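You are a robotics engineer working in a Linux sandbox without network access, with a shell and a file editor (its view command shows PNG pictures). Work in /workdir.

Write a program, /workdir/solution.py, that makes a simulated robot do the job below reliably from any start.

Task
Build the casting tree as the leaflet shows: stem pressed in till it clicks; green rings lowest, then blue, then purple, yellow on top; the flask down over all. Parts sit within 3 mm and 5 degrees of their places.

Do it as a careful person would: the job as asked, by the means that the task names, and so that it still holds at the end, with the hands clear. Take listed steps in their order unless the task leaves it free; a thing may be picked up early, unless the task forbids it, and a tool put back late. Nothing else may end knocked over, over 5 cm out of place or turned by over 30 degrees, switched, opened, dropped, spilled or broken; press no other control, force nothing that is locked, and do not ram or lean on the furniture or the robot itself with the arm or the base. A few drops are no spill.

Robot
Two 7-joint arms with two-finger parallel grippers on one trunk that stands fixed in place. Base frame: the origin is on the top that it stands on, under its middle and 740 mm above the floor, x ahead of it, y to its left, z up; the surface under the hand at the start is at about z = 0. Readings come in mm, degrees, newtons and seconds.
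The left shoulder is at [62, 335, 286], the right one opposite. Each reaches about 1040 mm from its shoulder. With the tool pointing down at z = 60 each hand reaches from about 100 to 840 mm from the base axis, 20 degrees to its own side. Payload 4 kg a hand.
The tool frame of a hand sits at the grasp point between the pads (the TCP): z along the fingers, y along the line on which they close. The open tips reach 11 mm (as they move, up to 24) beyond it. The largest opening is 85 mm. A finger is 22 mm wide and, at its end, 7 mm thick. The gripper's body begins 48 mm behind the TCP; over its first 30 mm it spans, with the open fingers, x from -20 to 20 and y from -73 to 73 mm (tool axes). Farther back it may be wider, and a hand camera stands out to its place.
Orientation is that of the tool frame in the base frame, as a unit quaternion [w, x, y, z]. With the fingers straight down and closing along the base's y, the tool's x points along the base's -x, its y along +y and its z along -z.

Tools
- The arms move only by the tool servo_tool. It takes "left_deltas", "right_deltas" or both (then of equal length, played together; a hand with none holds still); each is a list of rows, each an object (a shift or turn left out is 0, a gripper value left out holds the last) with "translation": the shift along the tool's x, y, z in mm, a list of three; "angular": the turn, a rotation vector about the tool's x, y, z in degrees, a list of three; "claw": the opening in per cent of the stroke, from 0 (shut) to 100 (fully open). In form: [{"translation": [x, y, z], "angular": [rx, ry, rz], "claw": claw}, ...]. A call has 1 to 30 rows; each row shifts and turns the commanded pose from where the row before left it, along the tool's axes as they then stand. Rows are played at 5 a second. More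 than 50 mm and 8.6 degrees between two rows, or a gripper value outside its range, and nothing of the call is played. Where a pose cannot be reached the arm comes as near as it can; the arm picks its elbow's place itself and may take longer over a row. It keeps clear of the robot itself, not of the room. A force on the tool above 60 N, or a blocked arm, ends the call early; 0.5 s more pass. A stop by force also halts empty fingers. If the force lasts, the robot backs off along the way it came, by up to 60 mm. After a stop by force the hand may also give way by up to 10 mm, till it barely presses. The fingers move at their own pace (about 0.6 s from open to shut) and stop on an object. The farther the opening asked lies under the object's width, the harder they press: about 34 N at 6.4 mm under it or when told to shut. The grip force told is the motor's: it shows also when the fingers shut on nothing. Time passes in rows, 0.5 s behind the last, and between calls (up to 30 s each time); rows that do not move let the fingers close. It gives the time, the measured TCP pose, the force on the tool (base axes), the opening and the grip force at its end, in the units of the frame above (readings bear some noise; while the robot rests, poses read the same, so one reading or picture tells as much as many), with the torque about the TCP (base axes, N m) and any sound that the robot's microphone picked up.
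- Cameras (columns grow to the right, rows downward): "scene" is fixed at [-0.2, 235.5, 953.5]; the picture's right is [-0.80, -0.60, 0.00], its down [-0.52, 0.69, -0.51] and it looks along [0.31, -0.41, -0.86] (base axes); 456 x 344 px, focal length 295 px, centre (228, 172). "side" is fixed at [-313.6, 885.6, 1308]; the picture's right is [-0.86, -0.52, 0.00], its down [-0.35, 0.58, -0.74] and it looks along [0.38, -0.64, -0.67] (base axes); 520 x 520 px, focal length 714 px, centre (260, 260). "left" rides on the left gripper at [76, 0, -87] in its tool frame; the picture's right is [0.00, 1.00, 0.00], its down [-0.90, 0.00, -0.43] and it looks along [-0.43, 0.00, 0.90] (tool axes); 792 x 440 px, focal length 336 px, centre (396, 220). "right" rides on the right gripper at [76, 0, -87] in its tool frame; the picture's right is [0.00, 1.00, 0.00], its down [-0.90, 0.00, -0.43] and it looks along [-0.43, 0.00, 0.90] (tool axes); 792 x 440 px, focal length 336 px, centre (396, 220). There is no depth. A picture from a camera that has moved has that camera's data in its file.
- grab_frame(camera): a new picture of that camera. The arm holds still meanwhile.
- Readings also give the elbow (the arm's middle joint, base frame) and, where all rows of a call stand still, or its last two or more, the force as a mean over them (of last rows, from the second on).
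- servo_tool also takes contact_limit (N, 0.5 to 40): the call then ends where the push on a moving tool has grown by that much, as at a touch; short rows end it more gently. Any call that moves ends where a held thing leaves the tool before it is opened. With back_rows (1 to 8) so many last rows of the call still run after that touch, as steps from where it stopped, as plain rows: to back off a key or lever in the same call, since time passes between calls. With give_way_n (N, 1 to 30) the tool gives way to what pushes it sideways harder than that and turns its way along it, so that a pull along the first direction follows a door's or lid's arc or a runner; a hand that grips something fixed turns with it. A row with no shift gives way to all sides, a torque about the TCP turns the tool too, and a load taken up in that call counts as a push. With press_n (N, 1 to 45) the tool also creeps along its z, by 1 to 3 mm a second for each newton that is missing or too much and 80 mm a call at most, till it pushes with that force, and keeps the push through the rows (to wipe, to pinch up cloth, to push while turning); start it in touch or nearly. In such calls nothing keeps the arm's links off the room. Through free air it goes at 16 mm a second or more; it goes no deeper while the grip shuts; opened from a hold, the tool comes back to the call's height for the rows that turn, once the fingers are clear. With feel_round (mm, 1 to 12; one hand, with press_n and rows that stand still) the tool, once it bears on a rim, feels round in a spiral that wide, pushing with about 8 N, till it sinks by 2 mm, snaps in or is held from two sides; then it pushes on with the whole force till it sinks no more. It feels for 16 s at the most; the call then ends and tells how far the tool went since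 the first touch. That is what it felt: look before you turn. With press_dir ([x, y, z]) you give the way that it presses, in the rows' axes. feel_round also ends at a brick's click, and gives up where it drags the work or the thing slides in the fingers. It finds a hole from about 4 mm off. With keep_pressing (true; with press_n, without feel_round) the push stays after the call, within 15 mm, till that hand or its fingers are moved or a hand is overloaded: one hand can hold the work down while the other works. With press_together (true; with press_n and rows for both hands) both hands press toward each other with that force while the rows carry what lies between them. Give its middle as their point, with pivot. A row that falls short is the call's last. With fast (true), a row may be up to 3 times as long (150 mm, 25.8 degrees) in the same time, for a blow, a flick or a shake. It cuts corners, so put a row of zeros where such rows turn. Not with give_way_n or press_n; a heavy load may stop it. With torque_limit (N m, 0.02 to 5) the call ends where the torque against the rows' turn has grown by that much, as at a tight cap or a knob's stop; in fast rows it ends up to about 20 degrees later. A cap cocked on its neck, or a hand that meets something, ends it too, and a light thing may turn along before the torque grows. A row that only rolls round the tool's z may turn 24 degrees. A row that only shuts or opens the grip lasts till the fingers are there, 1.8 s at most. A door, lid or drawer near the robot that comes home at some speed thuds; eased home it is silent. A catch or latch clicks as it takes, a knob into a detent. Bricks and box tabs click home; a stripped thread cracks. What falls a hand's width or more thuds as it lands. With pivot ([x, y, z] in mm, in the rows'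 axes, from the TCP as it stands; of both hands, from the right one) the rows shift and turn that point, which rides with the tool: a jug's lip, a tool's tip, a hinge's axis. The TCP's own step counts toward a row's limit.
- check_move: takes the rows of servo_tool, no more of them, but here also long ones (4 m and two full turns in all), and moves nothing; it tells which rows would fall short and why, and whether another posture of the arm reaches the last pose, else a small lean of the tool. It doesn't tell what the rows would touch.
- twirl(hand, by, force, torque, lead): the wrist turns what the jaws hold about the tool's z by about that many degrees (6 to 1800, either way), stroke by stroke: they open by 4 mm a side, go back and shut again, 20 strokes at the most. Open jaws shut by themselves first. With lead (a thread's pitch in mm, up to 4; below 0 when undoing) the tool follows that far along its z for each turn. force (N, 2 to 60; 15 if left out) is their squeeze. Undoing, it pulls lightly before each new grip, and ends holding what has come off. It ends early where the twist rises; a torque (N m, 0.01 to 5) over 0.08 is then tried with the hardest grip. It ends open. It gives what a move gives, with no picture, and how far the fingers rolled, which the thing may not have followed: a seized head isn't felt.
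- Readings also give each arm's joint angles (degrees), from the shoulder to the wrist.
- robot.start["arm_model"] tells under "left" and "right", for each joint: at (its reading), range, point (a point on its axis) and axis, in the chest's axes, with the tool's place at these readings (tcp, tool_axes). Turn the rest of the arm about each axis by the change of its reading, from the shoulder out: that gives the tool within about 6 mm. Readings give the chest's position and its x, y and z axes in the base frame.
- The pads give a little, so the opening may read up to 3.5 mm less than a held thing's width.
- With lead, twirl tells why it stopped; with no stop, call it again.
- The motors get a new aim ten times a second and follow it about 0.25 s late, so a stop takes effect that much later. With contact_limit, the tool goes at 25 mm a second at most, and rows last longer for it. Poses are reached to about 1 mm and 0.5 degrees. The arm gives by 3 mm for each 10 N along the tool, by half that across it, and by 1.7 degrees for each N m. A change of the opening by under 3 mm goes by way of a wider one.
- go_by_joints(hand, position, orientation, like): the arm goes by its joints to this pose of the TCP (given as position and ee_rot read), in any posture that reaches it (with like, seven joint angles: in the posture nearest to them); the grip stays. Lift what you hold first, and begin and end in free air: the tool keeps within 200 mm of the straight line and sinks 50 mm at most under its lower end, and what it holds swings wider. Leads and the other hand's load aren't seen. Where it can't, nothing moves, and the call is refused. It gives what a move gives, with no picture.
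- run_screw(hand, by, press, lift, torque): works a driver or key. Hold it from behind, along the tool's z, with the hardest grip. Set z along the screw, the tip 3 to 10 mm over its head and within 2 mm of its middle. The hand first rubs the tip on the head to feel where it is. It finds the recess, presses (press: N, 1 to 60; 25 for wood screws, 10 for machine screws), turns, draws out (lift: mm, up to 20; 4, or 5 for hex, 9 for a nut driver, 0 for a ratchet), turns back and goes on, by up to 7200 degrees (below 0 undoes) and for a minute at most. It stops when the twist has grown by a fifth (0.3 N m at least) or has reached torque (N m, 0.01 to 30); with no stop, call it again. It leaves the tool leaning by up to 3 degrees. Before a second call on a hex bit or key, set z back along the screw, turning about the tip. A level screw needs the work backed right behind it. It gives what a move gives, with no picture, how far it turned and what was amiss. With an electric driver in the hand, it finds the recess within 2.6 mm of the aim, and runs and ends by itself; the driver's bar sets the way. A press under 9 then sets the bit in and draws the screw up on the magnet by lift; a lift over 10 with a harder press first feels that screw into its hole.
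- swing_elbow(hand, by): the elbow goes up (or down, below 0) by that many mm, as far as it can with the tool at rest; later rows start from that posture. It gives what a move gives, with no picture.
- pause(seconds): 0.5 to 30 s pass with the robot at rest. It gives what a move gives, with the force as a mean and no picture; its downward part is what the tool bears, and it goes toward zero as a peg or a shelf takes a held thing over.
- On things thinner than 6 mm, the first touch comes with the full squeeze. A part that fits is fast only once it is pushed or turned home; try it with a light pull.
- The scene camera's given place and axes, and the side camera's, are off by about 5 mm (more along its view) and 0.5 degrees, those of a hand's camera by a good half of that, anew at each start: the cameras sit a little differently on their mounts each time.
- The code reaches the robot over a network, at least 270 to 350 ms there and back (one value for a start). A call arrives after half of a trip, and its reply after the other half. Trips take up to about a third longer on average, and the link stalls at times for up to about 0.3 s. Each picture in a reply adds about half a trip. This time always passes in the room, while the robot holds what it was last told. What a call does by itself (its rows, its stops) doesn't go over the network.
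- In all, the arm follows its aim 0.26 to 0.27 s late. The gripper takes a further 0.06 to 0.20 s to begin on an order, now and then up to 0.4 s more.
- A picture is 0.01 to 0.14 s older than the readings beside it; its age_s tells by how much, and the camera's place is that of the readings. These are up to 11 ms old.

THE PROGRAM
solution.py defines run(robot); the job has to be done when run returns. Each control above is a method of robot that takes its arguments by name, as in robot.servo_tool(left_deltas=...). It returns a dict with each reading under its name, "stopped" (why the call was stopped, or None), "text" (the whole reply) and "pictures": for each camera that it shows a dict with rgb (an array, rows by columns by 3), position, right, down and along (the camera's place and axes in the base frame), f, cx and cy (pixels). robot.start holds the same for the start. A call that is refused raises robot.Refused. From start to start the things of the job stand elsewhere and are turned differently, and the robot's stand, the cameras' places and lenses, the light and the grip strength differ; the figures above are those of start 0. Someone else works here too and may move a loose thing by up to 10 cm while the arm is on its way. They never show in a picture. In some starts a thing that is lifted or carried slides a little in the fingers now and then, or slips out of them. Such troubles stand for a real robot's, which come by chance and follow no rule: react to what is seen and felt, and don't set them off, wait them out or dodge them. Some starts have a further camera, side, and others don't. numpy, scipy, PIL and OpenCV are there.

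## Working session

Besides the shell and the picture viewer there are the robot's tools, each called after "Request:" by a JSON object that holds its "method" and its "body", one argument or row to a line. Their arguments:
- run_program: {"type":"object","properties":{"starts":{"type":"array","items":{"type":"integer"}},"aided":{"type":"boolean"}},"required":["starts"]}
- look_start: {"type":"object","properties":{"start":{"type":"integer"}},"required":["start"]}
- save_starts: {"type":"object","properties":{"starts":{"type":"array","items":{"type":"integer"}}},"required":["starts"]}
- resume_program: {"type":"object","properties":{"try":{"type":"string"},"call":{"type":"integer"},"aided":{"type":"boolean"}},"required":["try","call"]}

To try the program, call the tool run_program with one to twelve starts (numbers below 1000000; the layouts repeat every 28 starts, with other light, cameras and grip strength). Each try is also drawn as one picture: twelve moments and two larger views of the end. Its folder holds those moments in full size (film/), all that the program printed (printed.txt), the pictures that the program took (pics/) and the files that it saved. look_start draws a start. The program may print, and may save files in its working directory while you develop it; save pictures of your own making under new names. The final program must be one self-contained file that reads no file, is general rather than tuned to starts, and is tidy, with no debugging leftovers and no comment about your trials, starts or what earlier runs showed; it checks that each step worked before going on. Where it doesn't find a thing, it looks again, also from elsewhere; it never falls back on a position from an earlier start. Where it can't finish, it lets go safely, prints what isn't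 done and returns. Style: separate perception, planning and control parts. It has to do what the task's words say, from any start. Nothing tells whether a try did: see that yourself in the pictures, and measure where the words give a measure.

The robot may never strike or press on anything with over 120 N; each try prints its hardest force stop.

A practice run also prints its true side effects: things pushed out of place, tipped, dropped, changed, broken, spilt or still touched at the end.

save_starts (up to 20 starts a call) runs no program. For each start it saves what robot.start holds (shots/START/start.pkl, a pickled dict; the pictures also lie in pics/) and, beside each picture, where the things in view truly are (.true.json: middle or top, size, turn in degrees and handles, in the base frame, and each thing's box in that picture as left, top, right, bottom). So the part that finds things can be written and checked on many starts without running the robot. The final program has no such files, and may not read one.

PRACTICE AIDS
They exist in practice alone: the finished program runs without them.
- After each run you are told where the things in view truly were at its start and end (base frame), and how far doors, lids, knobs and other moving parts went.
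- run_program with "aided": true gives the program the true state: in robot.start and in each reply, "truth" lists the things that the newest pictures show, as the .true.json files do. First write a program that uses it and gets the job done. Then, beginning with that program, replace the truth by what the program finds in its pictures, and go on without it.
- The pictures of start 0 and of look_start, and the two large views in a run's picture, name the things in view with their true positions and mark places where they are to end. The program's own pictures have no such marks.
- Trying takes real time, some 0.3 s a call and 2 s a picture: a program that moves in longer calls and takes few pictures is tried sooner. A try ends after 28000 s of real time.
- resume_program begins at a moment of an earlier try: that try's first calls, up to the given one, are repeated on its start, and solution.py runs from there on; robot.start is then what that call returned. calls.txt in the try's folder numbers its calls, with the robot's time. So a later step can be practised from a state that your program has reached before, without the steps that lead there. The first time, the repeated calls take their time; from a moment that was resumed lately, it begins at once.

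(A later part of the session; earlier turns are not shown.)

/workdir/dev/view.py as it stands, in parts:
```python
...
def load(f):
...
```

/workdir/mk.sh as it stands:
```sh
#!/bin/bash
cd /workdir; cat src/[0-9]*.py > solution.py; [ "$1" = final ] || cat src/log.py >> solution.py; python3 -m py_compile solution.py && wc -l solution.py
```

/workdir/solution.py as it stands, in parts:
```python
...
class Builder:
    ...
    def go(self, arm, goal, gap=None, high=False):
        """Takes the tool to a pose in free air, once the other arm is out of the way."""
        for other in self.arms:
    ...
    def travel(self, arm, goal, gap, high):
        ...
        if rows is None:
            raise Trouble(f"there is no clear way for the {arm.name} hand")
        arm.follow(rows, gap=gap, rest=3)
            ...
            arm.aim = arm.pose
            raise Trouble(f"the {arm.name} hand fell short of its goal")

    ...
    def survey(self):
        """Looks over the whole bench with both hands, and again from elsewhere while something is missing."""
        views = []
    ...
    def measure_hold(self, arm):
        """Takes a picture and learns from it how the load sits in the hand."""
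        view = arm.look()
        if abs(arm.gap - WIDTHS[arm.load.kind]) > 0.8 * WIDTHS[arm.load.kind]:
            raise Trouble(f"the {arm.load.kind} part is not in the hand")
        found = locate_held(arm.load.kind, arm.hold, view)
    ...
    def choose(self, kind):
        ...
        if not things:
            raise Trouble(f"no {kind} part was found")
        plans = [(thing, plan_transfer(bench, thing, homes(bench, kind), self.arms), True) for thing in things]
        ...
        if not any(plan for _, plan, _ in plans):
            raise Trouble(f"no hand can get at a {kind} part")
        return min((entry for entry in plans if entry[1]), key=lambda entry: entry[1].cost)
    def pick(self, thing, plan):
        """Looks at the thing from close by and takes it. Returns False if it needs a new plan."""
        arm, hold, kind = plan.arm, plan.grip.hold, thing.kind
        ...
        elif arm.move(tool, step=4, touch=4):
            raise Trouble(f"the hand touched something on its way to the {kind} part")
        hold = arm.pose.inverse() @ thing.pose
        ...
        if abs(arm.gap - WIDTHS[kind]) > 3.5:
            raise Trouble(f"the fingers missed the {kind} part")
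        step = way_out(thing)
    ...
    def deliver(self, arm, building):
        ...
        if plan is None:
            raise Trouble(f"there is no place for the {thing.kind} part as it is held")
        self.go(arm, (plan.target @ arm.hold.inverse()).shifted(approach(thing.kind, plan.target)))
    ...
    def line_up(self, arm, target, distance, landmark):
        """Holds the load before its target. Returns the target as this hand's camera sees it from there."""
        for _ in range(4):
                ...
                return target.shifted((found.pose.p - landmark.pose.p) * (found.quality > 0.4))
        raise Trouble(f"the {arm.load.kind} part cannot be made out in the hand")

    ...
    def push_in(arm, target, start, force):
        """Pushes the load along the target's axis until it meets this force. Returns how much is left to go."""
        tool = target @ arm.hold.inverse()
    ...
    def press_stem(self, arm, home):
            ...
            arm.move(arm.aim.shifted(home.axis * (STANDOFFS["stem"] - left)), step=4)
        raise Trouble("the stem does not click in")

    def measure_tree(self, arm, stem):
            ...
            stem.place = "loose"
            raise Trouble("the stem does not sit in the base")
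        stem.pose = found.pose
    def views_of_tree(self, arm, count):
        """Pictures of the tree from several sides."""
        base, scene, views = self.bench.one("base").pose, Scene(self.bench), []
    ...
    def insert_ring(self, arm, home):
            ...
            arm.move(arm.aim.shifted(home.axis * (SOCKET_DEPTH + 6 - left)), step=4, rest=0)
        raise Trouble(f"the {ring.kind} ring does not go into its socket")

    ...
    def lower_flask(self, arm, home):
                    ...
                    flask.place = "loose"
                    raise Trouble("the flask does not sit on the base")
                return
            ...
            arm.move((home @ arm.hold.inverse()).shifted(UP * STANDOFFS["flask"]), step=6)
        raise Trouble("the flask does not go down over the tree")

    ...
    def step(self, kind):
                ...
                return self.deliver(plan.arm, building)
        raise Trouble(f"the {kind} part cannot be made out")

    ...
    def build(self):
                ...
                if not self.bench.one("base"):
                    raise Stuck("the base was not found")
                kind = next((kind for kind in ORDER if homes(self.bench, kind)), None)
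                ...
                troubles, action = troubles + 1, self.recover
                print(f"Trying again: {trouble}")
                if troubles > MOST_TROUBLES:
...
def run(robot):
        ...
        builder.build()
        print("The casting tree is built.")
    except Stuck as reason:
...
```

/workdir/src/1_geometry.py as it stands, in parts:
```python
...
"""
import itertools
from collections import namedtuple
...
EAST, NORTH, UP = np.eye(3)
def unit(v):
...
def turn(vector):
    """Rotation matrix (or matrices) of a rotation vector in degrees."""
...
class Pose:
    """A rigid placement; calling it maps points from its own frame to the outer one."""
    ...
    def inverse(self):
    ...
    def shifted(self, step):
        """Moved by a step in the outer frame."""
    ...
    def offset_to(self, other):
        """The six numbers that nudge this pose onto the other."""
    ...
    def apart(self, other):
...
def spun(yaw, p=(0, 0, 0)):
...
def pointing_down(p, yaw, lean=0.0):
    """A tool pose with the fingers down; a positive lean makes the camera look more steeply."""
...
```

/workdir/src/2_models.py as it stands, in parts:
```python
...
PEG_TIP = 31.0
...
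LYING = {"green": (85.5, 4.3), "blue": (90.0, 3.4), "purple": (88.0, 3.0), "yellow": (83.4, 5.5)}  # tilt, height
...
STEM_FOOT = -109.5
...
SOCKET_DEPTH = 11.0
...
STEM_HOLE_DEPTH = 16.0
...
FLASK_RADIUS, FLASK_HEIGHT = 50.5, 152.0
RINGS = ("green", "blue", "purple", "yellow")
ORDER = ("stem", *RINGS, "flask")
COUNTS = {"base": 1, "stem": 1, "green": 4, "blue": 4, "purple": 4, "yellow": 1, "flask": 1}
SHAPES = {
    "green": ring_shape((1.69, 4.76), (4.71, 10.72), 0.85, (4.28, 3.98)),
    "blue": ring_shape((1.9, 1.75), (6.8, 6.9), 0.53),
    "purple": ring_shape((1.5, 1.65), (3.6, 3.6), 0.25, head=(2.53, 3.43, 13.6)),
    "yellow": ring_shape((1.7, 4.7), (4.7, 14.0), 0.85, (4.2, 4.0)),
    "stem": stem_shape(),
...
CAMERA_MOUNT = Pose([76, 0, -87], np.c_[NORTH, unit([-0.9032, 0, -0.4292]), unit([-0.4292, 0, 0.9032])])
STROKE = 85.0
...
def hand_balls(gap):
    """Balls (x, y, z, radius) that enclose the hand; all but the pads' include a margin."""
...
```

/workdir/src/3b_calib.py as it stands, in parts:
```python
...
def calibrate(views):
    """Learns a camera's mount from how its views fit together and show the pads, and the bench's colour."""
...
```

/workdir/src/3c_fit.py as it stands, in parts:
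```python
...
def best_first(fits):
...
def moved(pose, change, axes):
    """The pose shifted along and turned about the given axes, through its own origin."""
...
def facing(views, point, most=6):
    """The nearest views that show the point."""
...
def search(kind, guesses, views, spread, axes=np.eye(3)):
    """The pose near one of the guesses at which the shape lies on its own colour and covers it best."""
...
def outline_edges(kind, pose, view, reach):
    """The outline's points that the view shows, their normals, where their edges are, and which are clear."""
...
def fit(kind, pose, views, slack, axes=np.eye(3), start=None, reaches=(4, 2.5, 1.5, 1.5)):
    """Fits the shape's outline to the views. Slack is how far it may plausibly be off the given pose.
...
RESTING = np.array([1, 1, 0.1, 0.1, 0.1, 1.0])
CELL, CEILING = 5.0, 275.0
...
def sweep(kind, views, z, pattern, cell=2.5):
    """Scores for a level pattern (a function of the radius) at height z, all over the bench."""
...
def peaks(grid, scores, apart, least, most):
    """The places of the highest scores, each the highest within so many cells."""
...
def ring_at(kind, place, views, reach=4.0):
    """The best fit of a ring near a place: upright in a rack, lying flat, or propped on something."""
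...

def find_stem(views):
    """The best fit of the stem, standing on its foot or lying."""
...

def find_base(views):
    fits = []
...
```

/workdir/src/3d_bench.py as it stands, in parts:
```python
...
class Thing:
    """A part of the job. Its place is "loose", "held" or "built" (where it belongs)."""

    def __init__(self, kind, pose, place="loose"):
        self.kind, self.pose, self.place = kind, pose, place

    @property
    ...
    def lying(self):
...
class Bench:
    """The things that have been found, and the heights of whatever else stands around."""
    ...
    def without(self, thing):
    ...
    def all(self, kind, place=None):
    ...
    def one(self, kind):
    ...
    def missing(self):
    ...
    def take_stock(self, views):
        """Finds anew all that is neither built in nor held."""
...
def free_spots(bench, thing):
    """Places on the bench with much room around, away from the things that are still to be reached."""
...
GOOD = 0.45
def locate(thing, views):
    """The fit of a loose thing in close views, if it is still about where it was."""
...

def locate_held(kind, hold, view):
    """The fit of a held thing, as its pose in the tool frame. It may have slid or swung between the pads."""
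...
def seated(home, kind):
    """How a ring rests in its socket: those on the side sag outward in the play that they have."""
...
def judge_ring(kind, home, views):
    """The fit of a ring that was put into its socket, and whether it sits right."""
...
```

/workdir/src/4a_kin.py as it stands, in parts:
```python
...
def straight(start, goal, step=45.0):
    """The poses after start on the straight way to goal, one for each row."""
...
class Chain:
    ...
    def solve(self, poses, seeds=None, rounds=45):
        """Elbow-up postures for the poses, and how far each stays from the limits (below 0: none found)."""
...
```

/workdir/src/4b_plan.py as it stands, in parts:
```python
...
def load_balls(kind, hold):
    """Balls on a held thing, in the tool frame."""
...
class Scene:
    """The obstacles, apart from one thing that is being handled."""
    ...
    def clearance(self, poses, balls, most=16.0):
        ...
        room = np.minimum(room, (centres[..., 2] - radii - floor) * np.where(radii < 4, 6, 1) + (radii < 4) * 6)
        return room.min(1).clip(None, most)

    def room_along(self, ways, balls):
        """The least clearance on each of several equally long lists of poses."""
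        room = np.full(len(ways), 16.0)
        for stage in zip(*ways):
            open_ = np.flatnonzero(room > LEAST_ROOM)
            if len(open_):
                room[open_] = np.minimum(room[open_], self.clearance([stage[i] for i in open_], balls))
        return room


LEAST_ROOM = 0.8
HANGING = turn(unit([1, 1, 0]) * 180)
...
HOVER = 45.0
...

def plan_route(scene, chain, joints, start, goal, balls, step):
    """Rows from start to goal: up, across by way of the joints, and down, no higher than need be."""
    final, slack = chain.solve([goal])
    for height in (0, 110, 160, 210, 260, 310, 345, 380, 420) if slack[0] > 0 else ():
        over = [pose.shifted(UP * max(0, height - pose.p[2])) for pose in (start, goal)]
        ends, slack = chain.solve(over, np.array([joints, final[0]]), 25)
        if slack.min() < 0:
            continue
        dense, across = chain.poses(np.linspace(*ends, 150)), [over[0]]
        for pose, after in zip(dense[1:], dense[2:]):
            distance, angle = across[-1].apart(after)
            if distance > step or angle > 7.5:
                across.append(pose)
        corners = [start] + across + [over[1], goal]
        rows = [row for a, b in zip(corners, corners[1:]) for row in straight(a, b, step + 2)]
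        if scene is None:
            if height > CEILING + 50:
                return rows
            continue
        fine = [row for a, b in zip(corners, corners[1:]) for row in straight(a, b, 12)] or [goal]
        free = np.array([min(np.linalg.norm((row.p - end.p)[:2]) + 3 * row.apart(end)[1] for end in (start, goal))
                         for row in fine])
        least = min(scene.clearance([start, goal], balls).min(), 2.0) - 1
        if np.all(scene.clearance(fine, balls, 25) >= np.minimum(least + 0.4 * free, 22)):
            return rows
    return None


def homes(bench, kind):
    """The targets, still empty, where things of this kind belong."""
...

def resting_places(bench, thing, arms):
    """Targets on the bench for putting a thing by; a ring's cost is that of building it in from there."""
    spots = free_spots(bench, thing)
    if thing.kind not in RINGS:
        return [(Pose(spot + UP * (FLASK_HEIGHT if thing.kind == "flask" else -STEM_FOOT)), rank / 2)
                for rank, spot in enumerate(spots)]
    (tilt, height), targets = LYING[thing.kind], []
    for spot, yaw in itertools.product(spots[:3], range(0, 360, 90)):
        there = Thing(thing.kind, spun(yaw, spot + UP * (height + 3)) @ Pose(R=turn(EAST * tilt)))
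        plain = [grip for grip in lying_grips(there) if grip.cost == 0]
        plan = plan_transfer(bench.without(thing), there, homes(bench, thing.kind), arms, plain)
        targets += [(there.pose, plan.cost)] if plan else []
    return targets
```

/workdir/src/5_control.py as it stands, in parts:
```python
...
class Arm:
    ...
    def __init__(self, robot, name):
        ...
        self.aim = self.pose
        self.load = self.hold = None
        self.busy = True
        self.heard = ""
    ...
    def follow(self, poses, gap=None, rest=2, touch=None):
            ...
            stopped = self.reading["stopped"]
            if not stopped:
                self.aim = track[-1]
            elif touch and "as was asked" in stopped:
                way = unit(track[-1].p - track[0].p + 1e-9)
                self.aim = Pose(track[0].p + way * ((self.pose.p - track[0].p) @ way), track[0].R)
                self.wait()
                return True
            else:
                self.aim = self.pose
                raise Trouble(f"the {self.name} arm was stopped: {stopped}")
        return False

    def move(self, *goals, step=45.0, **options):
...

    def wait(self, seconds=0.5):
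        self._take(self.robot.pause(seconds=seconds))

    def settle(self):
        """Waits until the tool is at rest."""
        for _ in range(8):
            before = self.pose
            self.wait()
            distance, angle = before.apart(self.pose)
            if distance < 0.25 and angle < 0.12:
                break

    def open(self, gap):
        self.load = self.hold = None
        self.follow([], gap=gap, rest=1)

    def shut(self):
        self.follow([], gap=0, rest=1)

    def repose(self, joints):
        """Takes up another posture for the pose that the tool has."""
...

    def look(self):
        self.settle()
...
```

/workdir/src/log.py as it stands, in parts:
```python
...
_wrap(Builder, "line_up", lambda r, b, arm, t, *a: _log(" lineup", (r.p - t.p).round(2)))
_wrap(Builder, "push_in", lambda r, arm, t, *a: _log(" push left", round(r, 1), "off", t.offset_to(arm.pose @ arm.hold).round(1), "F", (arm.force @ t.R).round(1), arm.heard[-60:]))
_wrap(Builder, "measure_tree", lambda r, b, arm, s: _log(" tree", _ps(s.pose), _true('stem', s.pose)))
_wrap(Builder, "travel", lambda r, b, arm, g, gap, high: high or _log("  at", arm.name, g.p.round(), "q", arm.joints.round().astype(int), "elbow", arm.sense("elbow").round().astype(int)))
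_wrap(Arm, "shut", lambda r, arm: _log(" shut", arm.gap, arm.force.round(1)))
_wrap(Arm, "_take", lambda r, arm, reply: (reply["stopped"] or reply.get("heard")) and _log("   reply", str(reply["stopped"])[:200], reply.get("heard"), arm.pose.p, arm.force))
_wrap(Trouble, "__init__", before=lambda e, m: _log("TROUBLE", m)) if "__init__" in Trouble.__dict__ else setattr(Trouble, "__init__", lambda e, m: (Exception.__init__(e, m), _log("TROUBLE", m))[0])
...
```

```bash
cd /workdir && cp -r src /workdir/dev/src_014 && python3 - <<'EOF'
import re
def sub(fn, old, new):
    s=open(fn).read(); assert s.count(old)==1,(fn,old[:60],s.count(old)); open(fn,'w').write(s.replace(old,new))

# ---- control
f='src/5_control.py'
sub(f,'''            if not stopped:
                self.aim = track[-1]
            elif touch and "as was asked" in stopped:
                way = unit(track[-1].p - track[0].p + 1e-9)
                self.aim = Pose(track[0].p + way * ((self.pose.p - track[0].p) @ way), track[0].R)
                self.wait()
                return True
            else:
                self.aim = self.pose
                raise Trouble(f"the {self.name} arm was stopped: {stopped}")
        return False
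''','''            if stopped:
                self.settle()
                if touch and "as was asked" in stopped:
                    return True
                raise Trouble(f"the {self.name} arm was stopped: {stopped}")
            self.aim = track[-1]
        return False
''')
s=open(f).read()
a=s.index('    def wait(self'); b=s.index('    def open(self')
s=s[:a]+'''    def settle(self):
        """Waits until the tool is at rest. The next move starts from where it then truly is."""
        for _ in range(8):
            before = self.pose
            self._take(self.robot.pause(seconds=0.5))
            distance, angle = before.apart(self.pose)
            if distance < 0.25 and angle < 0.12:
                break
        self.aim = self.pose

    def creep(self, goal, lead):
        """Comes to the goal from the side of the step lead, making good on each leg what the last one missed."""
        for share in (1, 0.5, 0):
            self.move(goal.shifted(lead * share), step=4, rest=1)
            self.settle()

'''+s[b:]
a=s.index('    def repose(self'); b=s.index('    def look(self')
s=s[:a]+s[b:]
s=s.replace('self.load = self.hold = None\n        self.busy','self.load = self.hold = self.grasp = None\n        self.busy')
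s=s.replace('''    def open(self, gap):
        self.load = self.hold = None
''','''    def open(self, gap):
        self.load = self.hold = self.grasp = None
''')
open(f,'w').write(s)

# ---- planning
f='src/4b_plan.py'
s=open(f).read()
a=s.index('def plan_route'); b=s.index('def homes')
s=s[:a]+'''def plan_route(scene, chain, joints, start, goal, balls, step):
    """Rows that lead from start up, and across by way of the joints, to above the goal.

    Loose things may have been moved, so all but short ways pass higher than the tallest of them stands.
    """
    final, slack = chain.solve([goal])
    hanging = max(pose.p[2] - (pose(balls[:, :3])[:, 2] - balls[:, 3]).min() for pose in (start, goal))
    lowest = hanging + (FLASK_HEIGHT + 15 if scene else CEILING + 20)
    distance, angle = start.apart(goal)
    heights = [0] * (scene is not None and distance + 3 * angle < 70) + [lowest + 40 * k for k in (0, 1, 2, 3, 4, -1)]
    for height in heights if slack[0] > 0 else ():
        over = [pose.shifted(UP * max(0, height - pose.p[2])) for pose in (start, goal)]
        ends, slack = chain.solve(over, np.array([joints, final[0]]), 25)
        if slack.min() < 0:
            continue
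        dense, across = chain.poses(np.linspace(*ends, 150)), [over[0]]
        for pose, after in zip(dense[1:], dense[2:]):
            distance, angle = across[-1].apart(after)
            if distance > step or angle > 7.5:
                across.append(pose)
        corners = [start] + across + [over[1]]
        if scene is None or scene.lets_pass(corners + [goal], balls):
            return [row for a, b in zip(corners, corners[1:]) for row in straight(a, b, step + 2)]
    return None


'''+s[b:]
s=s.replace('''        return room


LEAST_ROOM''','''        return room

    def lets_pass(self, corners, balls):
        """Whether a way has ample room, or near its ends as much as they have themselves."""
        ends = [corners[0], corners[-1]]
        poses = [row for a, b in zip(corners, corners[1:]) for row in straight(a, b, 12)] or ends
        free = np.array([min(np.linalg.norm((pose.p - end.p)[:2]) + 3 * pose.apart(end)[1] for end in ends)
                         for pose in poses])
        least = min(self.clearance(ends, balls).min(), 2.0) - 1
        return np.all(self.clearance(poses, balls, 25) >= np.minimum(least + 0.4 * free, 22))


LEAST_ROOM''')
a=s.index('def resting_places')
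s=s[:a]+'''def resting_places(bench, thing, arms):
    """Targets on the bench for putting a thing by. A ring may stand aslant on its peg and sink down flat."""
    spots = free_spots(bench, thing)
    if thing.kind not in RINGS:
        return [(Pose(spot + UP * (FLASK_HEIGHT if thing.kind == "flask" else -STEM_FOOT)), rank / 2)
                for rank, spot in enumerate(spots)]
    (tilt, height), targets = LYING[thing.kind], []
    for spot, yaw in itertools.product(spots[:3], range(0, 360, 90)):
        there = Thing(thing.kind, spun(yaw, spot + UP * height) @ Pose(R=turn(EAST * tilt)))
        plain = [grip for grip in lying_grips(there) if grip.cost == 0]
        plan = plan_transfer(bench.without(thing), there, homes(bench, thing.kind), arms, plain)
        for raised in (0, 20, 40):
            pose = (there.pose @ Pose(-UP * PEG_TIP, turn(-EAST * raised)) @ Pose(UP * PEG_TIP)).shifted(UP * 3)
            targets.append((pose, raised / 15 + (plan.cost if plan else 40)))
    return targets
'''
open(f,'w').write(s)

# ---- perception
f='src/3c_fit.py'
s=open(f).read()
a=s.index('def find_stem'); b=s.index('def find_base')
s=s[:a]+'''def stem_at(place, views):
    """The best fit of the stem near a place: standing on its foot or, if the place is low, lying."""
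    if place[2] > 40:
        spread = np.array([5, 5, 0.3, 0.2, 0.2, 10])
        guesses = [spun(yaw, np.r_[place[:2], -STEM_FOOT]) for yaw in range(0, 90, 15)]
    else:
        spread = np.array([7, 7, 4, 6, 6, 6])
        guesses = [spun(yaw, place) @ Pose(R=turn(EAST * tilt)) @ spun(roll, -SHAPES["stem"].middle)
                   for yaw in range(0, 360, 15) for tilt, roll in ((81, 0), (90, 22), (90, 45), (90, 68))]
    return fit("stem", search("stem", guesses, views, spread), views, spread)


def find_stem(views):
    places = [place for z in (60, 19) for place in peaks(*sweep("stem", views, z, lambda r: (r < 14) * 1.0), 12, 0.2, 3)]
    fits = []
    for place in places:
        fits.append(stem_at(place, facing(views, place)))
        if fits[-1].quality > 0.65:
            break
    return best_first(fits)


'''+s[b:]
open(f,'w').write(s)

f='src/3d_bench.py'
sub(f,'''    """A part of the job. Its place is "loose", "held" or "built" (where it belongs)."""

    def __init__(self, kind, pose, place="loose"):
        self.kind, self.pose, self.place = kind, pose, place
''','''    """A part of the job. Its place is "loose", "held", "built" (where it belongs) or "askew" (badly built in)."""

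    def __init__(self, kind, pose, place="loose"):
        self.kind, self.pose, self.place = kind, pose, place
        self.home, self.tries = None, 0
''')
sub(f,'''def locate_held(''','''def has_gone(flask, view):
    """Whether the picture shows the flask's place well, but not the flask."""
    if view.pose.inverse()(flask.pose(SHAPES["flask"].corners))[:, 2].min() < 40:
        return False
    shown = len(outline_edges("flask", flask.pose, view, 2)[0])
    return shown > 170 and fit("flask", flask.pose, [view], RESTING * [2, 2, 2, 2, 2, 0]).quality < 0.17


def locate_held(''')
EOF
cat > src/6_job.py <<'EOF'
# ======================================================================================
# The job
# ======================================================================================

# Where the right hand looks from (x, y, z, yaw, lean); the left one mirrors it about the bench's middle.
LOOKOUTS = [(400, -400, 335, 85, 0), (470, -330, 335, 130, 0), (540, -250, 345, 180, 14),
            (330, -170, 335, 180, -4), (400, -130, 335, 230, 10), (340, -330, 335, 262, 0)]
MOST_TROUBLES = 14


class Builder:
    def __init__(self, robot):
        self.robot = robot
        self.arms = [Arm(robot, "right"), Arm(robot, "left")]
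        self.bench = Bench()
        self.surveys = 0
        self.outdated = True

    # Getting about

    def go(self, arm, goal, gap=None, high=False):
        """Takes the tool to a pose in free air, once the other arm is out of the way."""
        for other in self.arms:
            if other is not arm and other.busy:
                self.park(other)
        arm.busy = True
        self.travel(arm, goal, gap, high)

    def travel(self, arm, goal, gap, high):
        balls, step = hand_balls(max(gap or 0, arm.gap)), 45
        if arm.load:
            balls = np.r_[balls, load_balls(arm.load.kind, arm.hold)]
            step = 20 if arm.load.kind == "flask" else 35
        rows = plan_route(None if high else Scene(self.bench), arm.chain, arm.joints, arm.aim, goal, balls, step)
        if rows is None:
            raise Trouble(f"there is no clear way for the {arm.name} hand")
        arm.follow(rows, gap=gap, rest=3)
        above = arm.aim
        arm.settle()
        distance, angle = arm.pose.apart(above)
        if distance > 8 or angle > 3:
            raise Trouble(f"the {arm.name} hand fell short of its goal")
        if above.apart(goal)[0] > 1 and arm.move(above, goal, step=20, touch=3, rest=1):
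            raise Trouble(f"the {arm.name} hand touched something on its way down")

    def park(self, arm):
        self.travel(arm, pointing_down([330, arm.side * 560 - 50, 380], -arm.side * 90), None, True)
        arm.busy = False

    # Looking

    def survey(self):
        """Looks over the whole bench with both hands, and again from elsewhere while something is missing."""
        views = []
        for shift, swing in ((0, 0), (45, 25), (-45, -25)):
            for arm in sorted(self.arms, key=lambda arm: not arm.busy):
                own = []
                for x, y, z, yaw, lean in LOOKOUTS:
                    place = [x - abs(shift), y + shift if arm.side < 0 else -130 - y - shift, z]
                    self.go(arm, pointing_down(place, -arm.side * (yaw + swing), lean), STROKE, high=True)
                    own.append(arm.look())
                if not self.surveys:
                    calibrate(own)
                views += own
            self.surveys += 1
            self.bench.take_stock(views)
            if not self.bench.missing():
                break
        self.outdated = False

    def look(self, arm):
        """Takes a picture, and notes if it shows that the flask has been moved."""
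        view = arm.look()
        self.outdated |= any(has_gone(flask, view) for flask in self.bench.all("flask", "loose"))
        return view

    def measure_hold(self, arm):
        """Takes a picture and learns from it how the load sits in the hand."""
        view = self.look(arm)
        if not holds_load(arm):
            raise Trouble(f"the {arm.load.kind} part is not in the hand")
        found = locate_held(arm.load.kind, arm.grasp, view)
        if found.quality > 0.3:
            distance, angle = arm.grasp.apart(found.pose)
            arm.hold = found.pose
            if distance > 2 or angle > 3:
                arm.grasp = found.pose
        return view, found.quality > 0.3

    def views_of_tree(self, arm, count):
        """Pictures of the tree from several sides."""
        base, scene, views = self.bench.one("base").pose, Scene(self.bench), []
        for yaw in np.linspace(0, 360, count, endpoint=False):
            poses = []
            for lean, swing in itertools.product((-15, -5, 5), (0, 20, -20, 40, -40)):
                tool = pointing_down(np.zeros(3), yaw + swing, lean)
                camera = tool @ CAMERA_MOUNT
                poses.append(tool.shifted(base(UP * 125) - 200 * camera.axis - camera.p))
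            usable = (arm.chain.solve(poses)[1] > 8) & (scene.clearance(poses, hand_balls(STROKE)) > 12)
            if usable.any():
                self.go(arm, poses[usable.argmax()], STROKE)
                views.append(self.look(arm))
        return views

    # Picking up

    def choose(self, kind):
        """The thing to take next, the plan for it, and whether that builds it in or only puts it by."""
        bench, targets = self.bench, homes(self.bench, kind)
        things = bench.all(kind, "askew") or bench.all(kind, "loose")
        if not things:
            raise Trouble(f"no {kind} part was found")
        plans = [(thing, plan_transfer(bench, thing, targets, self.arms), True) for thing in things]
        if not any(plan for _, plan, _ in plans):
            flask = bench.one("flask")
            if flask and any(plan_transfer(bench.without(flask), thing, targets, self.arms) for thing in things):
                things = [flask]
            plans = [(thing, plan_transfer(bench, thing, resting_places(bench, thing, self.arms), self.arms), False)
                     for thing in things]
        if not any(plan for _, plan, _ in plans):
            raise Trouble(f"no hand can get at a {kind} part")
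        return min((entry for entry in plans if entry[1]), key=lambda entry: entry[1].cost)

    def pick(self, thing, plan):
        """Looks at the thing from close by and takes it. Returns False if it needs a new plan."""
        arm, hold, kind = plan.arm, plan.grip.hold, thing.kind
        thing.pose = plan.grip.pose
        planned = thing.pose @ hold.inverse()
        self.go(arm, backed(planned, HOVER), OPENINGS[kind])
        found = locate(thing, [self.look(arm)])
        if found is None or self.outdated:
            raise Trouble(f"the {'flask' if found else kind} part is not where it was")
        thing.pose = min(alike(kind, found.pose), key=lambda pose: pose.apart(thing.pose)[1])
        tool = thing.pose @ hold.inverse()
        distance, angle = tool.apart(planned)
        if distance > 3 or angle > (2.5 if thing.lying else 6):
            return False
        arm.creep(backed(tool, 24), -10 * tool.axis)
        if arm.move(tool.shifted(UP * 3 * thing.lying), step=4, touch=3.5, rest=1):
            raise Trouble(f"the hand touched something on its way to the {kind} part")
        arm.settle()
        if thing.lying and arm.move(tool, step=0.7, touch=2):
            arm.move(arm.aim.shifted(UP * 1.5))
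        grasp = arm.pose.inverse() @ thing.pose
        grasp.p[1] = hold.p[1]
        arm.shut()
        if abs(arm.gap - WIDTHS[kind]) > 3.5:
            raise Trouble(f"the fingers missed the {kind} part")
        step = way_out(thing)
        arm.load, arm.hold, arm.grasp, thing.place = thing, grasp, grasp, "held"
        arm.move(arm.aim.shifted(step), step=5, rest=1)
        return True

    # Putting in place

    def deliver(self, arm, building):
        """Builds in what the hand holds or, if that is not wanted or not possible, puts it by."""
        thing = arm.load
        self.measure_hold(arm)
        options, plan = [Grip(None, arm.hold, 0)], None
        if building:
            plan = plan_transfer(self.bench, thing, homes(self.bench, thing.kind), [arm], options)
        if plan is None:
            building = False
            plan = plan_transfer(self.bench, thing, resting_places(self.bench, thing, self.arms), [arm], options)
        if plan is None:
            raise Trouble(f"there is no place for the {thing.kind} part as it is held")
        self.go(arm, (plan.target @ arm.hold.inverse()).shifted(approach(thing.kind, plan.target)))
        if not building:
            self.put_by(arm, plan.target)
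        elif thing.kind == "flask":
            self.lower_flask(arm, plan.target)
        elif thing.kind == "stem":
            self.press_stem(arm, plan.target)
        else:
            self.insert_ring(arm, plan.target)

    @staticmethod
    def let_go(arm, pose, place):
        thing = arm.load
        arm.open(OPENINGS[thing.kind])
        thing.pose, thing.place = pose, place
        arm.move(backed(arm.aim, 20), step=4, rest=0)
        arm.move(backed(arm.aim, HOVER - 20), step=12, rest=1)

    def put_by(self, arm, target):
        thing = arm.load
        self.measure_hold(arm)
        tool = target @ arm.hold.inverse()
        arm.move(tool.shifted(UP * 12), step=15)
        arm.settle()
        arm.move(tool.shifted(UP * 10), tool.shifted(-UP * 6), step=1.5, touch=6 if thing.kind == "flask" else 2)
        self.let_go(arm, arm.pose @ arm.hold, "loose")
        if thing.kind in RINGS:
            thing.pose = ring_at(thing.kind, np.r_[thing.pose.p[:2], 4], [self.look(arm)], 8).pose
        self.outdated |= locate(thing, [self.look(arm)]) is None

    def line_up(self, arm, target, distance, landmark):
        """Holds the load before its target. Returns the target as this hand's camera sees it from there."""
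        for _ in range(4):
            before = arm.hold
            arm.move((target @ before.inverse()).shifted(target.axis * distance), step=8)
            view, seen = self.measure_hold(arm)
            if seen and before.apart(arm.hold)[0] < 2 and before.apart(arm.hold)[1] < 3:
                found = fit(landmark.kind, landmark.pose, [view], np.array([1, 1, 0.3, 0.1, 0.1, 0.5]))
                return target.shifted((found.pose.p - landmark.pose.p) * (found.quality > 0.4))
        raise Trouble(f"the {arm.load.kind} part cannot be made out in the hand")

    @staticmethod
    def push_in(arm, target, start, force):
        """Pushes the load along the target's axis until it meets this force. Returns how much is left to go."""
        tool = target @ arm.hold.inverse()
        if start:
            arm.creep(tool.shifted(target.axis * start), target.axis * 6)
        ahead = ((arm.pose @ arm.hold).p - target.p) @ target.axis
        arm.move(tool.shifted(target.axis * (ahead - 1)), tool.shifted(-target.axis * 2.5), step=1.3, touch=force)
        return float(((arm.pose @ arm.hold).p - target.p) @ target.axis)

    def press_stem(self, arm, home):
        stem = arm.load
        for _ in range(4):
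            target = self.line_up(arm, home, STANDOFFS["stem"], self.bench.one("base"))
            arm.heard = ""
            left = self.push_in(arm, target, STEM_HOLE_DEPTH + 4, 6)
            if left < 6 and "snap" not in arm.heard:
                left = self.push_in(arm, target, 0, 18)
            if "snap" in arm.heard:
                self.let_go(arm, home, "built")
                return self.measure_tree(arm, stem)
            arm.move(arm.aim.shifted(home.axis * (STANDOFFS["stem"] - left)), step=4)
        raise Trouble("the stem does not click in")

    def measure_tree(self, arm, stem):
        found = fit("stem", stem.pose, self.views_of_tree(arm, 3), np.array([1.5, 1.5, 1.5, 1, 1, 2]))
        if found.quality < GOOD or abs(found.pose.p[2] - stem.pose.p[2]) > 3:
            stem.place = "loose"
            raise Trouble("the stem does not sit in the base")
        stem.pose = found.pose

    def insert_ring(self, arm, home):
        ring = arm.load
        for aside in ((0, 0), (0, 0), (0, 1.4), (0, -1.4), (1.4, 0), (-1.4, 0), (0, 2.8), (0, -2.8)):
            target = self.line_up(arm, home, STANDOFFS[ring.kind] - 4, self.bench.one("stem")) @ Pose([*aside, 0])
            left = self.push_in(arm, target, SOCKET_DEPTH + 3, 5)
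            if 2.5 <= left < SOCKET_DEPTH - 3:
                left = self.push_in(arm, target, 0, 9)
            if left < 2.5:
                ring.home = home
                self.let_go(arm, seated(home, ring.kind), "built")
                return self.check_rings(arm, [ring], [self.look(arm)])
            arm.move(arm.aim.shifted(home.axis * (SOCKET_DEPTH + 6 - left)), step=4, rest=0)
        raise Trouble(f"the {ring.kind} ring does not go into its socket")

    def check_rings(self, arm, rings, views):
        """Marks the rings that are gone from their sockets or sit badly; in doubt it looks from more sides."""
        verdicts = [judge_ring(ring.kind, ring.home, views) for ring in rings]
        if len(views) < 3 and not all(right and found.quality > 0.35 for found, right in verdicts):
            views = views + self.views_of_tree(arm, 3)
            verdicts = [judge_ring(ring.kind, ring.home, views) for ring in rings]
        for ring, (found, right) in zip(rings, verdicts):
            if found.quality < 0.15:
                ring.place, self.outdated = "loose", True
            elif not right and ring.tries < 2:
                ring.pose, ring.place, ring.tries = found.pose, "askew", ring.tries + 1

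    def lower_flask(self, arm, home):
        flask = arm.load
        for _ in range(3):
            for height in (STANDOFFS["flask"] - 8, 125, 85, 45, 24):
                touched = arm.move((home @ arm.hold.inverse()).shifted(UP * height), step=4, touch=2.5)
                if touched:
                    break
                self.measure_hold(arm)
                arm.move((home @ arm.hold.inverse()).shifted(UP * (height - 2)), step=2, rest=1)
            if not touched and self.push_in(arm, home, 15, 8) < 2.5:
                self.let_go(arm, home, "built")
                arm.move(arm.aim.shifted(UP * 25))
                found = locate(flask, [arm.look()])
                if found is None or np.linalg.norm(found.pose.p - home.p) > 3:
                    flask.place = "loose"
                    raise Trouble("the flask does not sit on the base")
                return
            arm.move(arm.aim.shifted(UP * 12), step=4)
            self.measure_hold(arm)
            arm.move((home @ arm.hold.inverse()).shifted(UP * STANDOFFS["flask"]), step=6)
        raise Trouble("the flask does not go down over the tree")

    # The whole

    def undone(self):
        """The kinds of parts that are not all built in, in the order in which they are due."""
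        return [kind for kind in ORDER if len(self.bench.all(kind, "built")) < COUNTS[kind]]

    def step(self):
        """Builds in one part, or does what has to come before that."""
        if self.outdated:
            self.survey()
        if not self.bench.one("base"):
            raise Stuck("the base was not found")
        if self.undone()[0] == "flask":
            arm = next(arm for arm in self.arms if arm.busy)
            self.check_rings(arm, [ring for ring in self.bench.things if ring.home], self.views_of_tree(arm, 4))
            if self.outdated:
                return
        kind = self.undone()[0]
        for _ in range(4):
            thing, plan, building = self.choose(kind)
            if self.pick(thing, plan):
                return self.deliver(plan.arm, building)
        raise Trouble(f"the {kind} part cannot be made out")

    def free_hands(self):
        """Puts by what a hand still holds, and gets the fingers clear of what is around them."""
        for arm in self.arms:
            if arm.busy:
                arm.settle()
                if arm.load and holds_load(arm):
                    self.deliver(arm, False)
                    continue
                if arm.load:
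                    arm.load.place = "loose"
                arm.open(max(arm.gap + 8, 20) if arm.gap < 30 else arm.gap)
                if arm.aim.p[2] < CEILING:
                    arm.move(backed(arm.aim, 30), step=6)

    def build(self):
        troubles, troubled = 0, False
        while self.undone():
            try:
                if troubled:
                    self.free_hands()
                troubled = False
                self.step()
            except (Trouble, self.robot.Refused) as trouble:
                troubles, troubled, self.outdated = troubles + 1, True, True
                print(f"Trying again: {trouble}")
                if troubles > MOST_TROUBLES:
                    raise Stuck(str(trouble))

    def withdraw(self):
        """Ends with the hands empty and away from the work."""
        for arm in self.arms:
            with contextlib.suppress(Trouble, self.robot.Refused):
                if arm.load:
                    self.free_hands()
            with contextlib.suppress(Trouble, self.robot.Refused):
                if arm.load:
                    arm.move(arm.aim.shifted(-UP * arm.aim.p[2]), step=5, touch=2 + 4 * (arm.load.kind == "flask"))
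                    self.let_go(arm, arm.pose @ arm.hold, "loose")
                if arm.busy:
                    self.park(arm)


def holds_load(arm):
    return abs(arm.gap - WIDTHS[arm.load.kind]) < 0.7 * WIDTHS[arm.load.kind]


def run(robot):
    builder = Builder(robot)
    try:
        builder.build()
        print("The casting tree is built.")
    except Stuck as reason:
        print(f"Not finished, as {reason}. Still to be built in: {', '.join(builder.undone())}.")
    builder.withdraw()
EOF
sed -i 's/^import itertools/import contextlib\nimport itertools/' src/1_geometry.py
python3 - <<'EOF'
f='/workdir/src/log.py'; s=open(f).read()
s=s.replace('''_wrap(Arm, "shut"''','''_wrap(Arm, "creep", lambda r, arm, g, lead: _log("  creep", g.offset_to(arm.pose).round(1)))
_wrap(None, "has_gone", lambda r, f, v: r and _log(" GONE", v.n))
_wrap(Arm, "shut"''')
s=s.replace('''(reply["stopped"] or reply.get("heard")) and _log("   reply", str(reply["stopped"])[:200]''','''(reply["stopped"] or reply.get("heard")) and _log("   reply", "touch" if "as was asked" in str(reply["stopped"]) else str(reply["stopped"])[:200]''')
s=s.replace('arm.heard[-60:]','')
open(f,'w').write(s)
EOF
./mk.sh; grep -n "flask" dev/../runs/0*/printed.txt | head -5; grep -rn "gap" runs/01[012]_start0/printed.txt | head -12 | cut -c1-200
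```

```text
1696 solution.py
dev/../runs/012_start0/printed.txt:49:   T casting flask [493.0, -448.0, 76.0] 160.0 0 [0.0, 152.0]
dev/../runs/012_start0/printed.txt:52:   T casting flask [494.0, -449.0, 135.0] 160.0 1 [58.0, 212.0]
dev/../runs/012_start0/printed.txt:56:   T casting flask [350.0, -150.0, 275.0] 160.0 1 [199.0, 352.0]
dev/../runs/012_start0/printed.txt:59:   T casting flask [350.0, -151.0, 184.0] 160.0 1 [108.0, 261.0]
dev/../runs/012_start0/printed.txt:62:   T casting flask [351.0, -150.0, 127.0] 160.0 1 [50.0, 203.0]
runs/010_start0/printed.txt:19:grip 94.4 [170.1, -12.8, 51.0] F [-0.6, 0.8, 0.0] mean [0.07, -0.1, 0.08] M [0.01, -0.01, 0.01] gap 22.7 33.7  
runs/010_start0/printed.txt:21:up0 96.5 [170.2, -13.0, 54.0] F [0.2, 0.0, 0.5] mean [-0.13, -0.21, 0.03] M [-0.03, -0.05, -0.01] gap 22.7 33.5  
runs/010_start0/printed.txt:22:up1 98.0 [170.3, -13.0, 56.7] F [-0.5, 0.1, 1.1] mean [-0.36, -0.23, 0.03] M [-0.01, 0.0, -0.01] gap 22.7 33.9  
runs/010_start0/printed.txt:23:up2 99.4 [170.3, -13.0, 59.7] F [-1.2, 0.3, -0.3] mean [0.04, 0.24, -0.08] M [0.03, -0.03, 0.01] gap 22.7 34.2  
runs/010_start0/printed.txt:24:up3 100.9 [170.0, -12.5, 63.7] F [-0.9, 0.5, 0.2] mean [0.19, -0.07, 0.11] M [0.0, -0.03, 0.01] gap 22.7 33.5  
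runs/010_start0/printed.txt:25:up4 102.4 [169.7, -12.4, 65.9] F [0.9, 0.6, -1.0] mean [-0.04, 0.35, -0.24] M [-0.02, -0.01, -0.02] gap 22.7 33.9  
runs/010_start0/printed.txt:35:in0 112.6 [319.0, -179.1, 119.3] F [0.4, -0.3, -0.5] mean [0.02, -0.21, 0.02] M [-0.03, 0.0, 0.02] gap 22.7 34.2  
runs/010_start0/printed.txt:37:in1 114.1 [319.1, -179.5, 118.3] F [-0.5, 0.3, -0.4] mean [-0.27, 0.06, 0.54] M [0.0, -0.04, -0.03] gap 22.7 34.2  
runs/010_start0/printed.txt:39:in2 115.6 [320.0, -178.8, 117.3] F [-0.4, 0.0, 0.7] mean [0.41, -0.47, -0.06] M [-0.02, -0.03, -0.03] gap 22.7 33.8  
runs/010_start0/printed.txt:41:in3 117.1 [320.0, -178.8, 117.3] F [0.5, 0.8, -0.2] mean [0.16, -0.62, 0.29] M [-0.02, -0.01, 0.01] gap 22.7 33.5  
runs/010_start0/printed.txt:43:in4 118.5 [320.3, -179.0, 116.8] F [1.9, 0.1, 2.1] mean [1.16, -0.37, 1.43] M [-0.03, -0.06, -0.05] gap 22.7 33.3  
runs/010_start0/printed.txt:45:in5 120.1 [320.6, -179.1, 116.6] F [-0.6, -2.9, 3.8] mean [-0.48, -2.04, 3.98] M [0.03, -0.05, -0.02] gap 22.7 34.2  
```

```bash
cd /workdir && sed -n 45,70p runs/012_start0/printed.txt | cut -c1-200; grep -n "stop\|left the" runs/0*/printed.txt | cut -c1-220 | head -12
```

```text
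claw 20.8 0.0
move right [ 542. -448.  148.] err [-0.2 -0.2  0.6] [-0.16  0.    0.16] F [0.2, -0.3, -0.4] q [-11.7, 34.0, 3.4, 90.1, -2.2, 55.9, -74.2] t 229.5
claw 4.1 30.4
grip 231.6 [541.7, -447.9, 148.7] F [-0.8, 0.0, 0.3] mean [-0.2, 0.39, 0.08] M [-0.05, 0.08, -0.07] gap 4.1 30.4  
   T casting flask [493.0, -448.0, 76.0] 160.0 0 [0.0, 152.0]
move right [ 542. -448.  208.] err [ 0.4 -0.9  0.1] [0.   0.   0.16] F [1.2, 0.8, -3.7] q [-11.5, 30.1, 3.9, 84.7, -2.2, 65.2, -74.1] t 233.4
lift 233.4 [542.4, -448.9, 208.1] F [1.2, 0.8, -3.7] mean [-0.3, -0.14, -3.48] M [0.01, -0.16, 0.0] gap 4.1 30.6  
   T casting flask [494.0, -449.0, 135.0] 160.0 1 [58.0, 212.0]
move right [ 542. -448.  348.] err [ 0.  -0.1  0.1] [0.   0.16 0.16] F [0.2, -0.4, -4.7] q [-11.0, 25.6, 5.1, 65.8, -2.2, 88.8, -74.3] t 236.4
move right [ 398.8 -150.   348. ] err [-0.3   0.55  0.6 ] [0.   0.   0.16] F [-0.6, -0.2, -3.7] q [22.5, 10.1, -6.6, 87.6, 1.1, 82.3, -119.1] t 240.5
over 240.5 [398.5, -149.4, 348.6] F [-0.6, -0.2, -3.7] mean [0.17, 0.17, -4.72] M [-0.04, -0.22, 0.02] gap 4.1 30.8  
   T casting flask [350.0, -150.0, 275.0] 160.0 1 [199.0, 352.0]
move right [ 398.8 -150.   258. ] err [ 0.1  -0.45 -0.4 ] [0.   0.   0.16] F [0.2, -0.4, -4.2] q [20.2, 13.7, -9.3, 100.5, 2.4, 66.0, -120.2] t 244.1
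mid 244.1 [398.9, -150.4, 257.6] F [0.2, -0.4, -4.2] mean [-0.07, 0.02, -4.65] M [-0.01, -0.2, 0.04] gap 4.1 30.3  
   T casting flask [350.0, -151.0, 184.0] 160.0 1 [108.0, 261.0]
move right [ 398.8 -150.   200. ] err [ 0.5  -0.05 -0.2 ] [0.   0.   0.16] F [-0.4, 0.3, -4.6] q [20.9, 17.7, -8.8, 107.0, 3.2, 55.5, -121.0] t 247.1
low 247.1 [399.3, -150.0, 199.8] F [-0.4, 0.3, -4.6] mean [-0.39, 0.0, -4.52] M [0.01, -0.2, 0.03] gap 4.1 30.8  
   T casting flask [351.0, -150.0, 127.0] 160.0 1 [50.0, 203.0]
in0 249.2 [399.5, -150.1, 197.7] F [0.5, -0.2, -4.1] mean [-0.34, 0.15, -4.49] M [-0.03, -0.22, -0.01] gap 4.1 30.8  
in1 250.7 [399.2, -150.2, 195.2] F [0.3, -0.2, -4.2] mean [0.27, -0.1, -4.46] M [0.0, -0.22, -0.02] gap 4.1 30.3  
in2 252.2 [399.5, -150.1, 193.8] F [0.1, -0.7, -5.1] mean [-0.1, -0.15, -4.37] M [0.02, -0.22, 0.0] gap 4.1 30.8  
in3 253.7 [399.6, -149.8, 192.6] F [-0.7, -0.3, -1.2] mean [-1.06, 0.02, -1.01] M [0.03, -0.06, -0.02] gap 4.1 30.7  
in4 255.1 [398.9, -149.9, 189.3] F [-0.3, 0.6, -5.6] mean [-1.03, 0.13, -4.09] M [0.02, -0.07, -0.02] gap 4.1 30.9  
in5 256.6 [399.1, -149.6, 187.7] F [-0.7, 0.6, -3.7] mean [-1.13, -0.12, -3.62] M [0.0, -0.06, 0.02] gap 4.1 31.0  
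in6 258.1 [398.9, -149.8, 185.5] F [-1.1, -0.3, -4.8] mean [-0.59, 0.19, -3.81] M [0.06, -0.1, 0.02] gap 4.1 31.0  
in7 259.7 [398.8, -149.6, 183.7] F [-1.6, 0.1, -2.8] mean [-1.06, -0.18, -4.33] M [0.01, 0.07, -0.02] gap 4.1 30.6  
runs/004_start0/printed.txt:23:['stopped', 'text', 'time', 'left_position', 'left_ee_rot', 'left_force', 'left_moment', 'left_finger_gap', 'left_grip_force', 'left_joint angles', 'left_elbow', 'right_position', 'right_ee
runs/006_start0/printed.txt:59:STOP stopped in row 2 (right hand): the force on the tool changed by as much as was asked; the commanded pose now lies on the row's line, as far along as the tool got
runs/006_start0/printed.txt:61:down 42.4 [353.5, -151.2, 56.1] [0.0, 0.0, 1.0, -0.001] [-0.2, -0.2, 1.1] [0.02, 0.02, -0.02] 43.3 0.1 stopped in row 2 (right hand): the force on the tool changed by as much as was asked; 
runs/006_start0/printed.txt:64:STOP stopped in row 2 (right hand): the torque grew by the amount asked; the commanded pose is now the measured one
runs/006_start0/printed.txt:65:turn 45.2 [353.6, -150.2, 57.9] [-0.001, 0.003, 1.0, 0.0] [0.8, -0.3, 0.0] [0.38, -0.2, 0.21] 38.2 33.8 stopped in row 2 (right hand): the torque grew by the amount asked; the commanded pos
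runs/006_start0/printed.txt:66:STOP stopped in row 3 (right hand): the torque grew by the amount asked; the commanded pose is now the measured one
runs/006_start0/printed.txt:67:turn 46.5 [353.5, -150.3, 58.1] [0.0, 0.007, 1.0, 0.0] [0.3, -0.9, -0.2] [0.22, -0.1, -0.22] 38.2 33.8 stopped in row 3 (right hand): the torque grew by the amount asked; the commanded pose
runs/006_start0/printed.txt:68:STOP stopped in row 3 (right hand): the torque grew by the amount asked; the commanded pose is now the measured one
runs/006_start0/printed.txt:69:turn 47.8 [352.9, -150.5, 59.4] [0.0, 0.007, 1.0, 0.004] [-2.2, -0.7, 2.4] [0.24, 0.03, -0.16] 37.2 33.3 stopped in row 3 (right hand): the torque grew by the amount asked; the commanded po
runs/006_start0/printed.txt:70:STOP stopped in row 3 (right hand): the torque grew by the amount asked; the commanded pose is now the measured one
runs/006_start0/printed.txt:71:turn 49.1 [352.6, -150.1, 60.1] [-0.001, 0.011, 1.0, 0.002] [-0.3, 0.1, 3.3] [-0.03, -0.03, -0.18] 37.1 33.3 stopped in row 3 (right hand): the torque grew by the amount asked; the commande
runs/012_start0/printed.txt:21:STOP stopped in row 17 (right hand): the force on the tool changed by as much as was asked; the commanded pose now lies on the row's line, as far along as the tool got
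```

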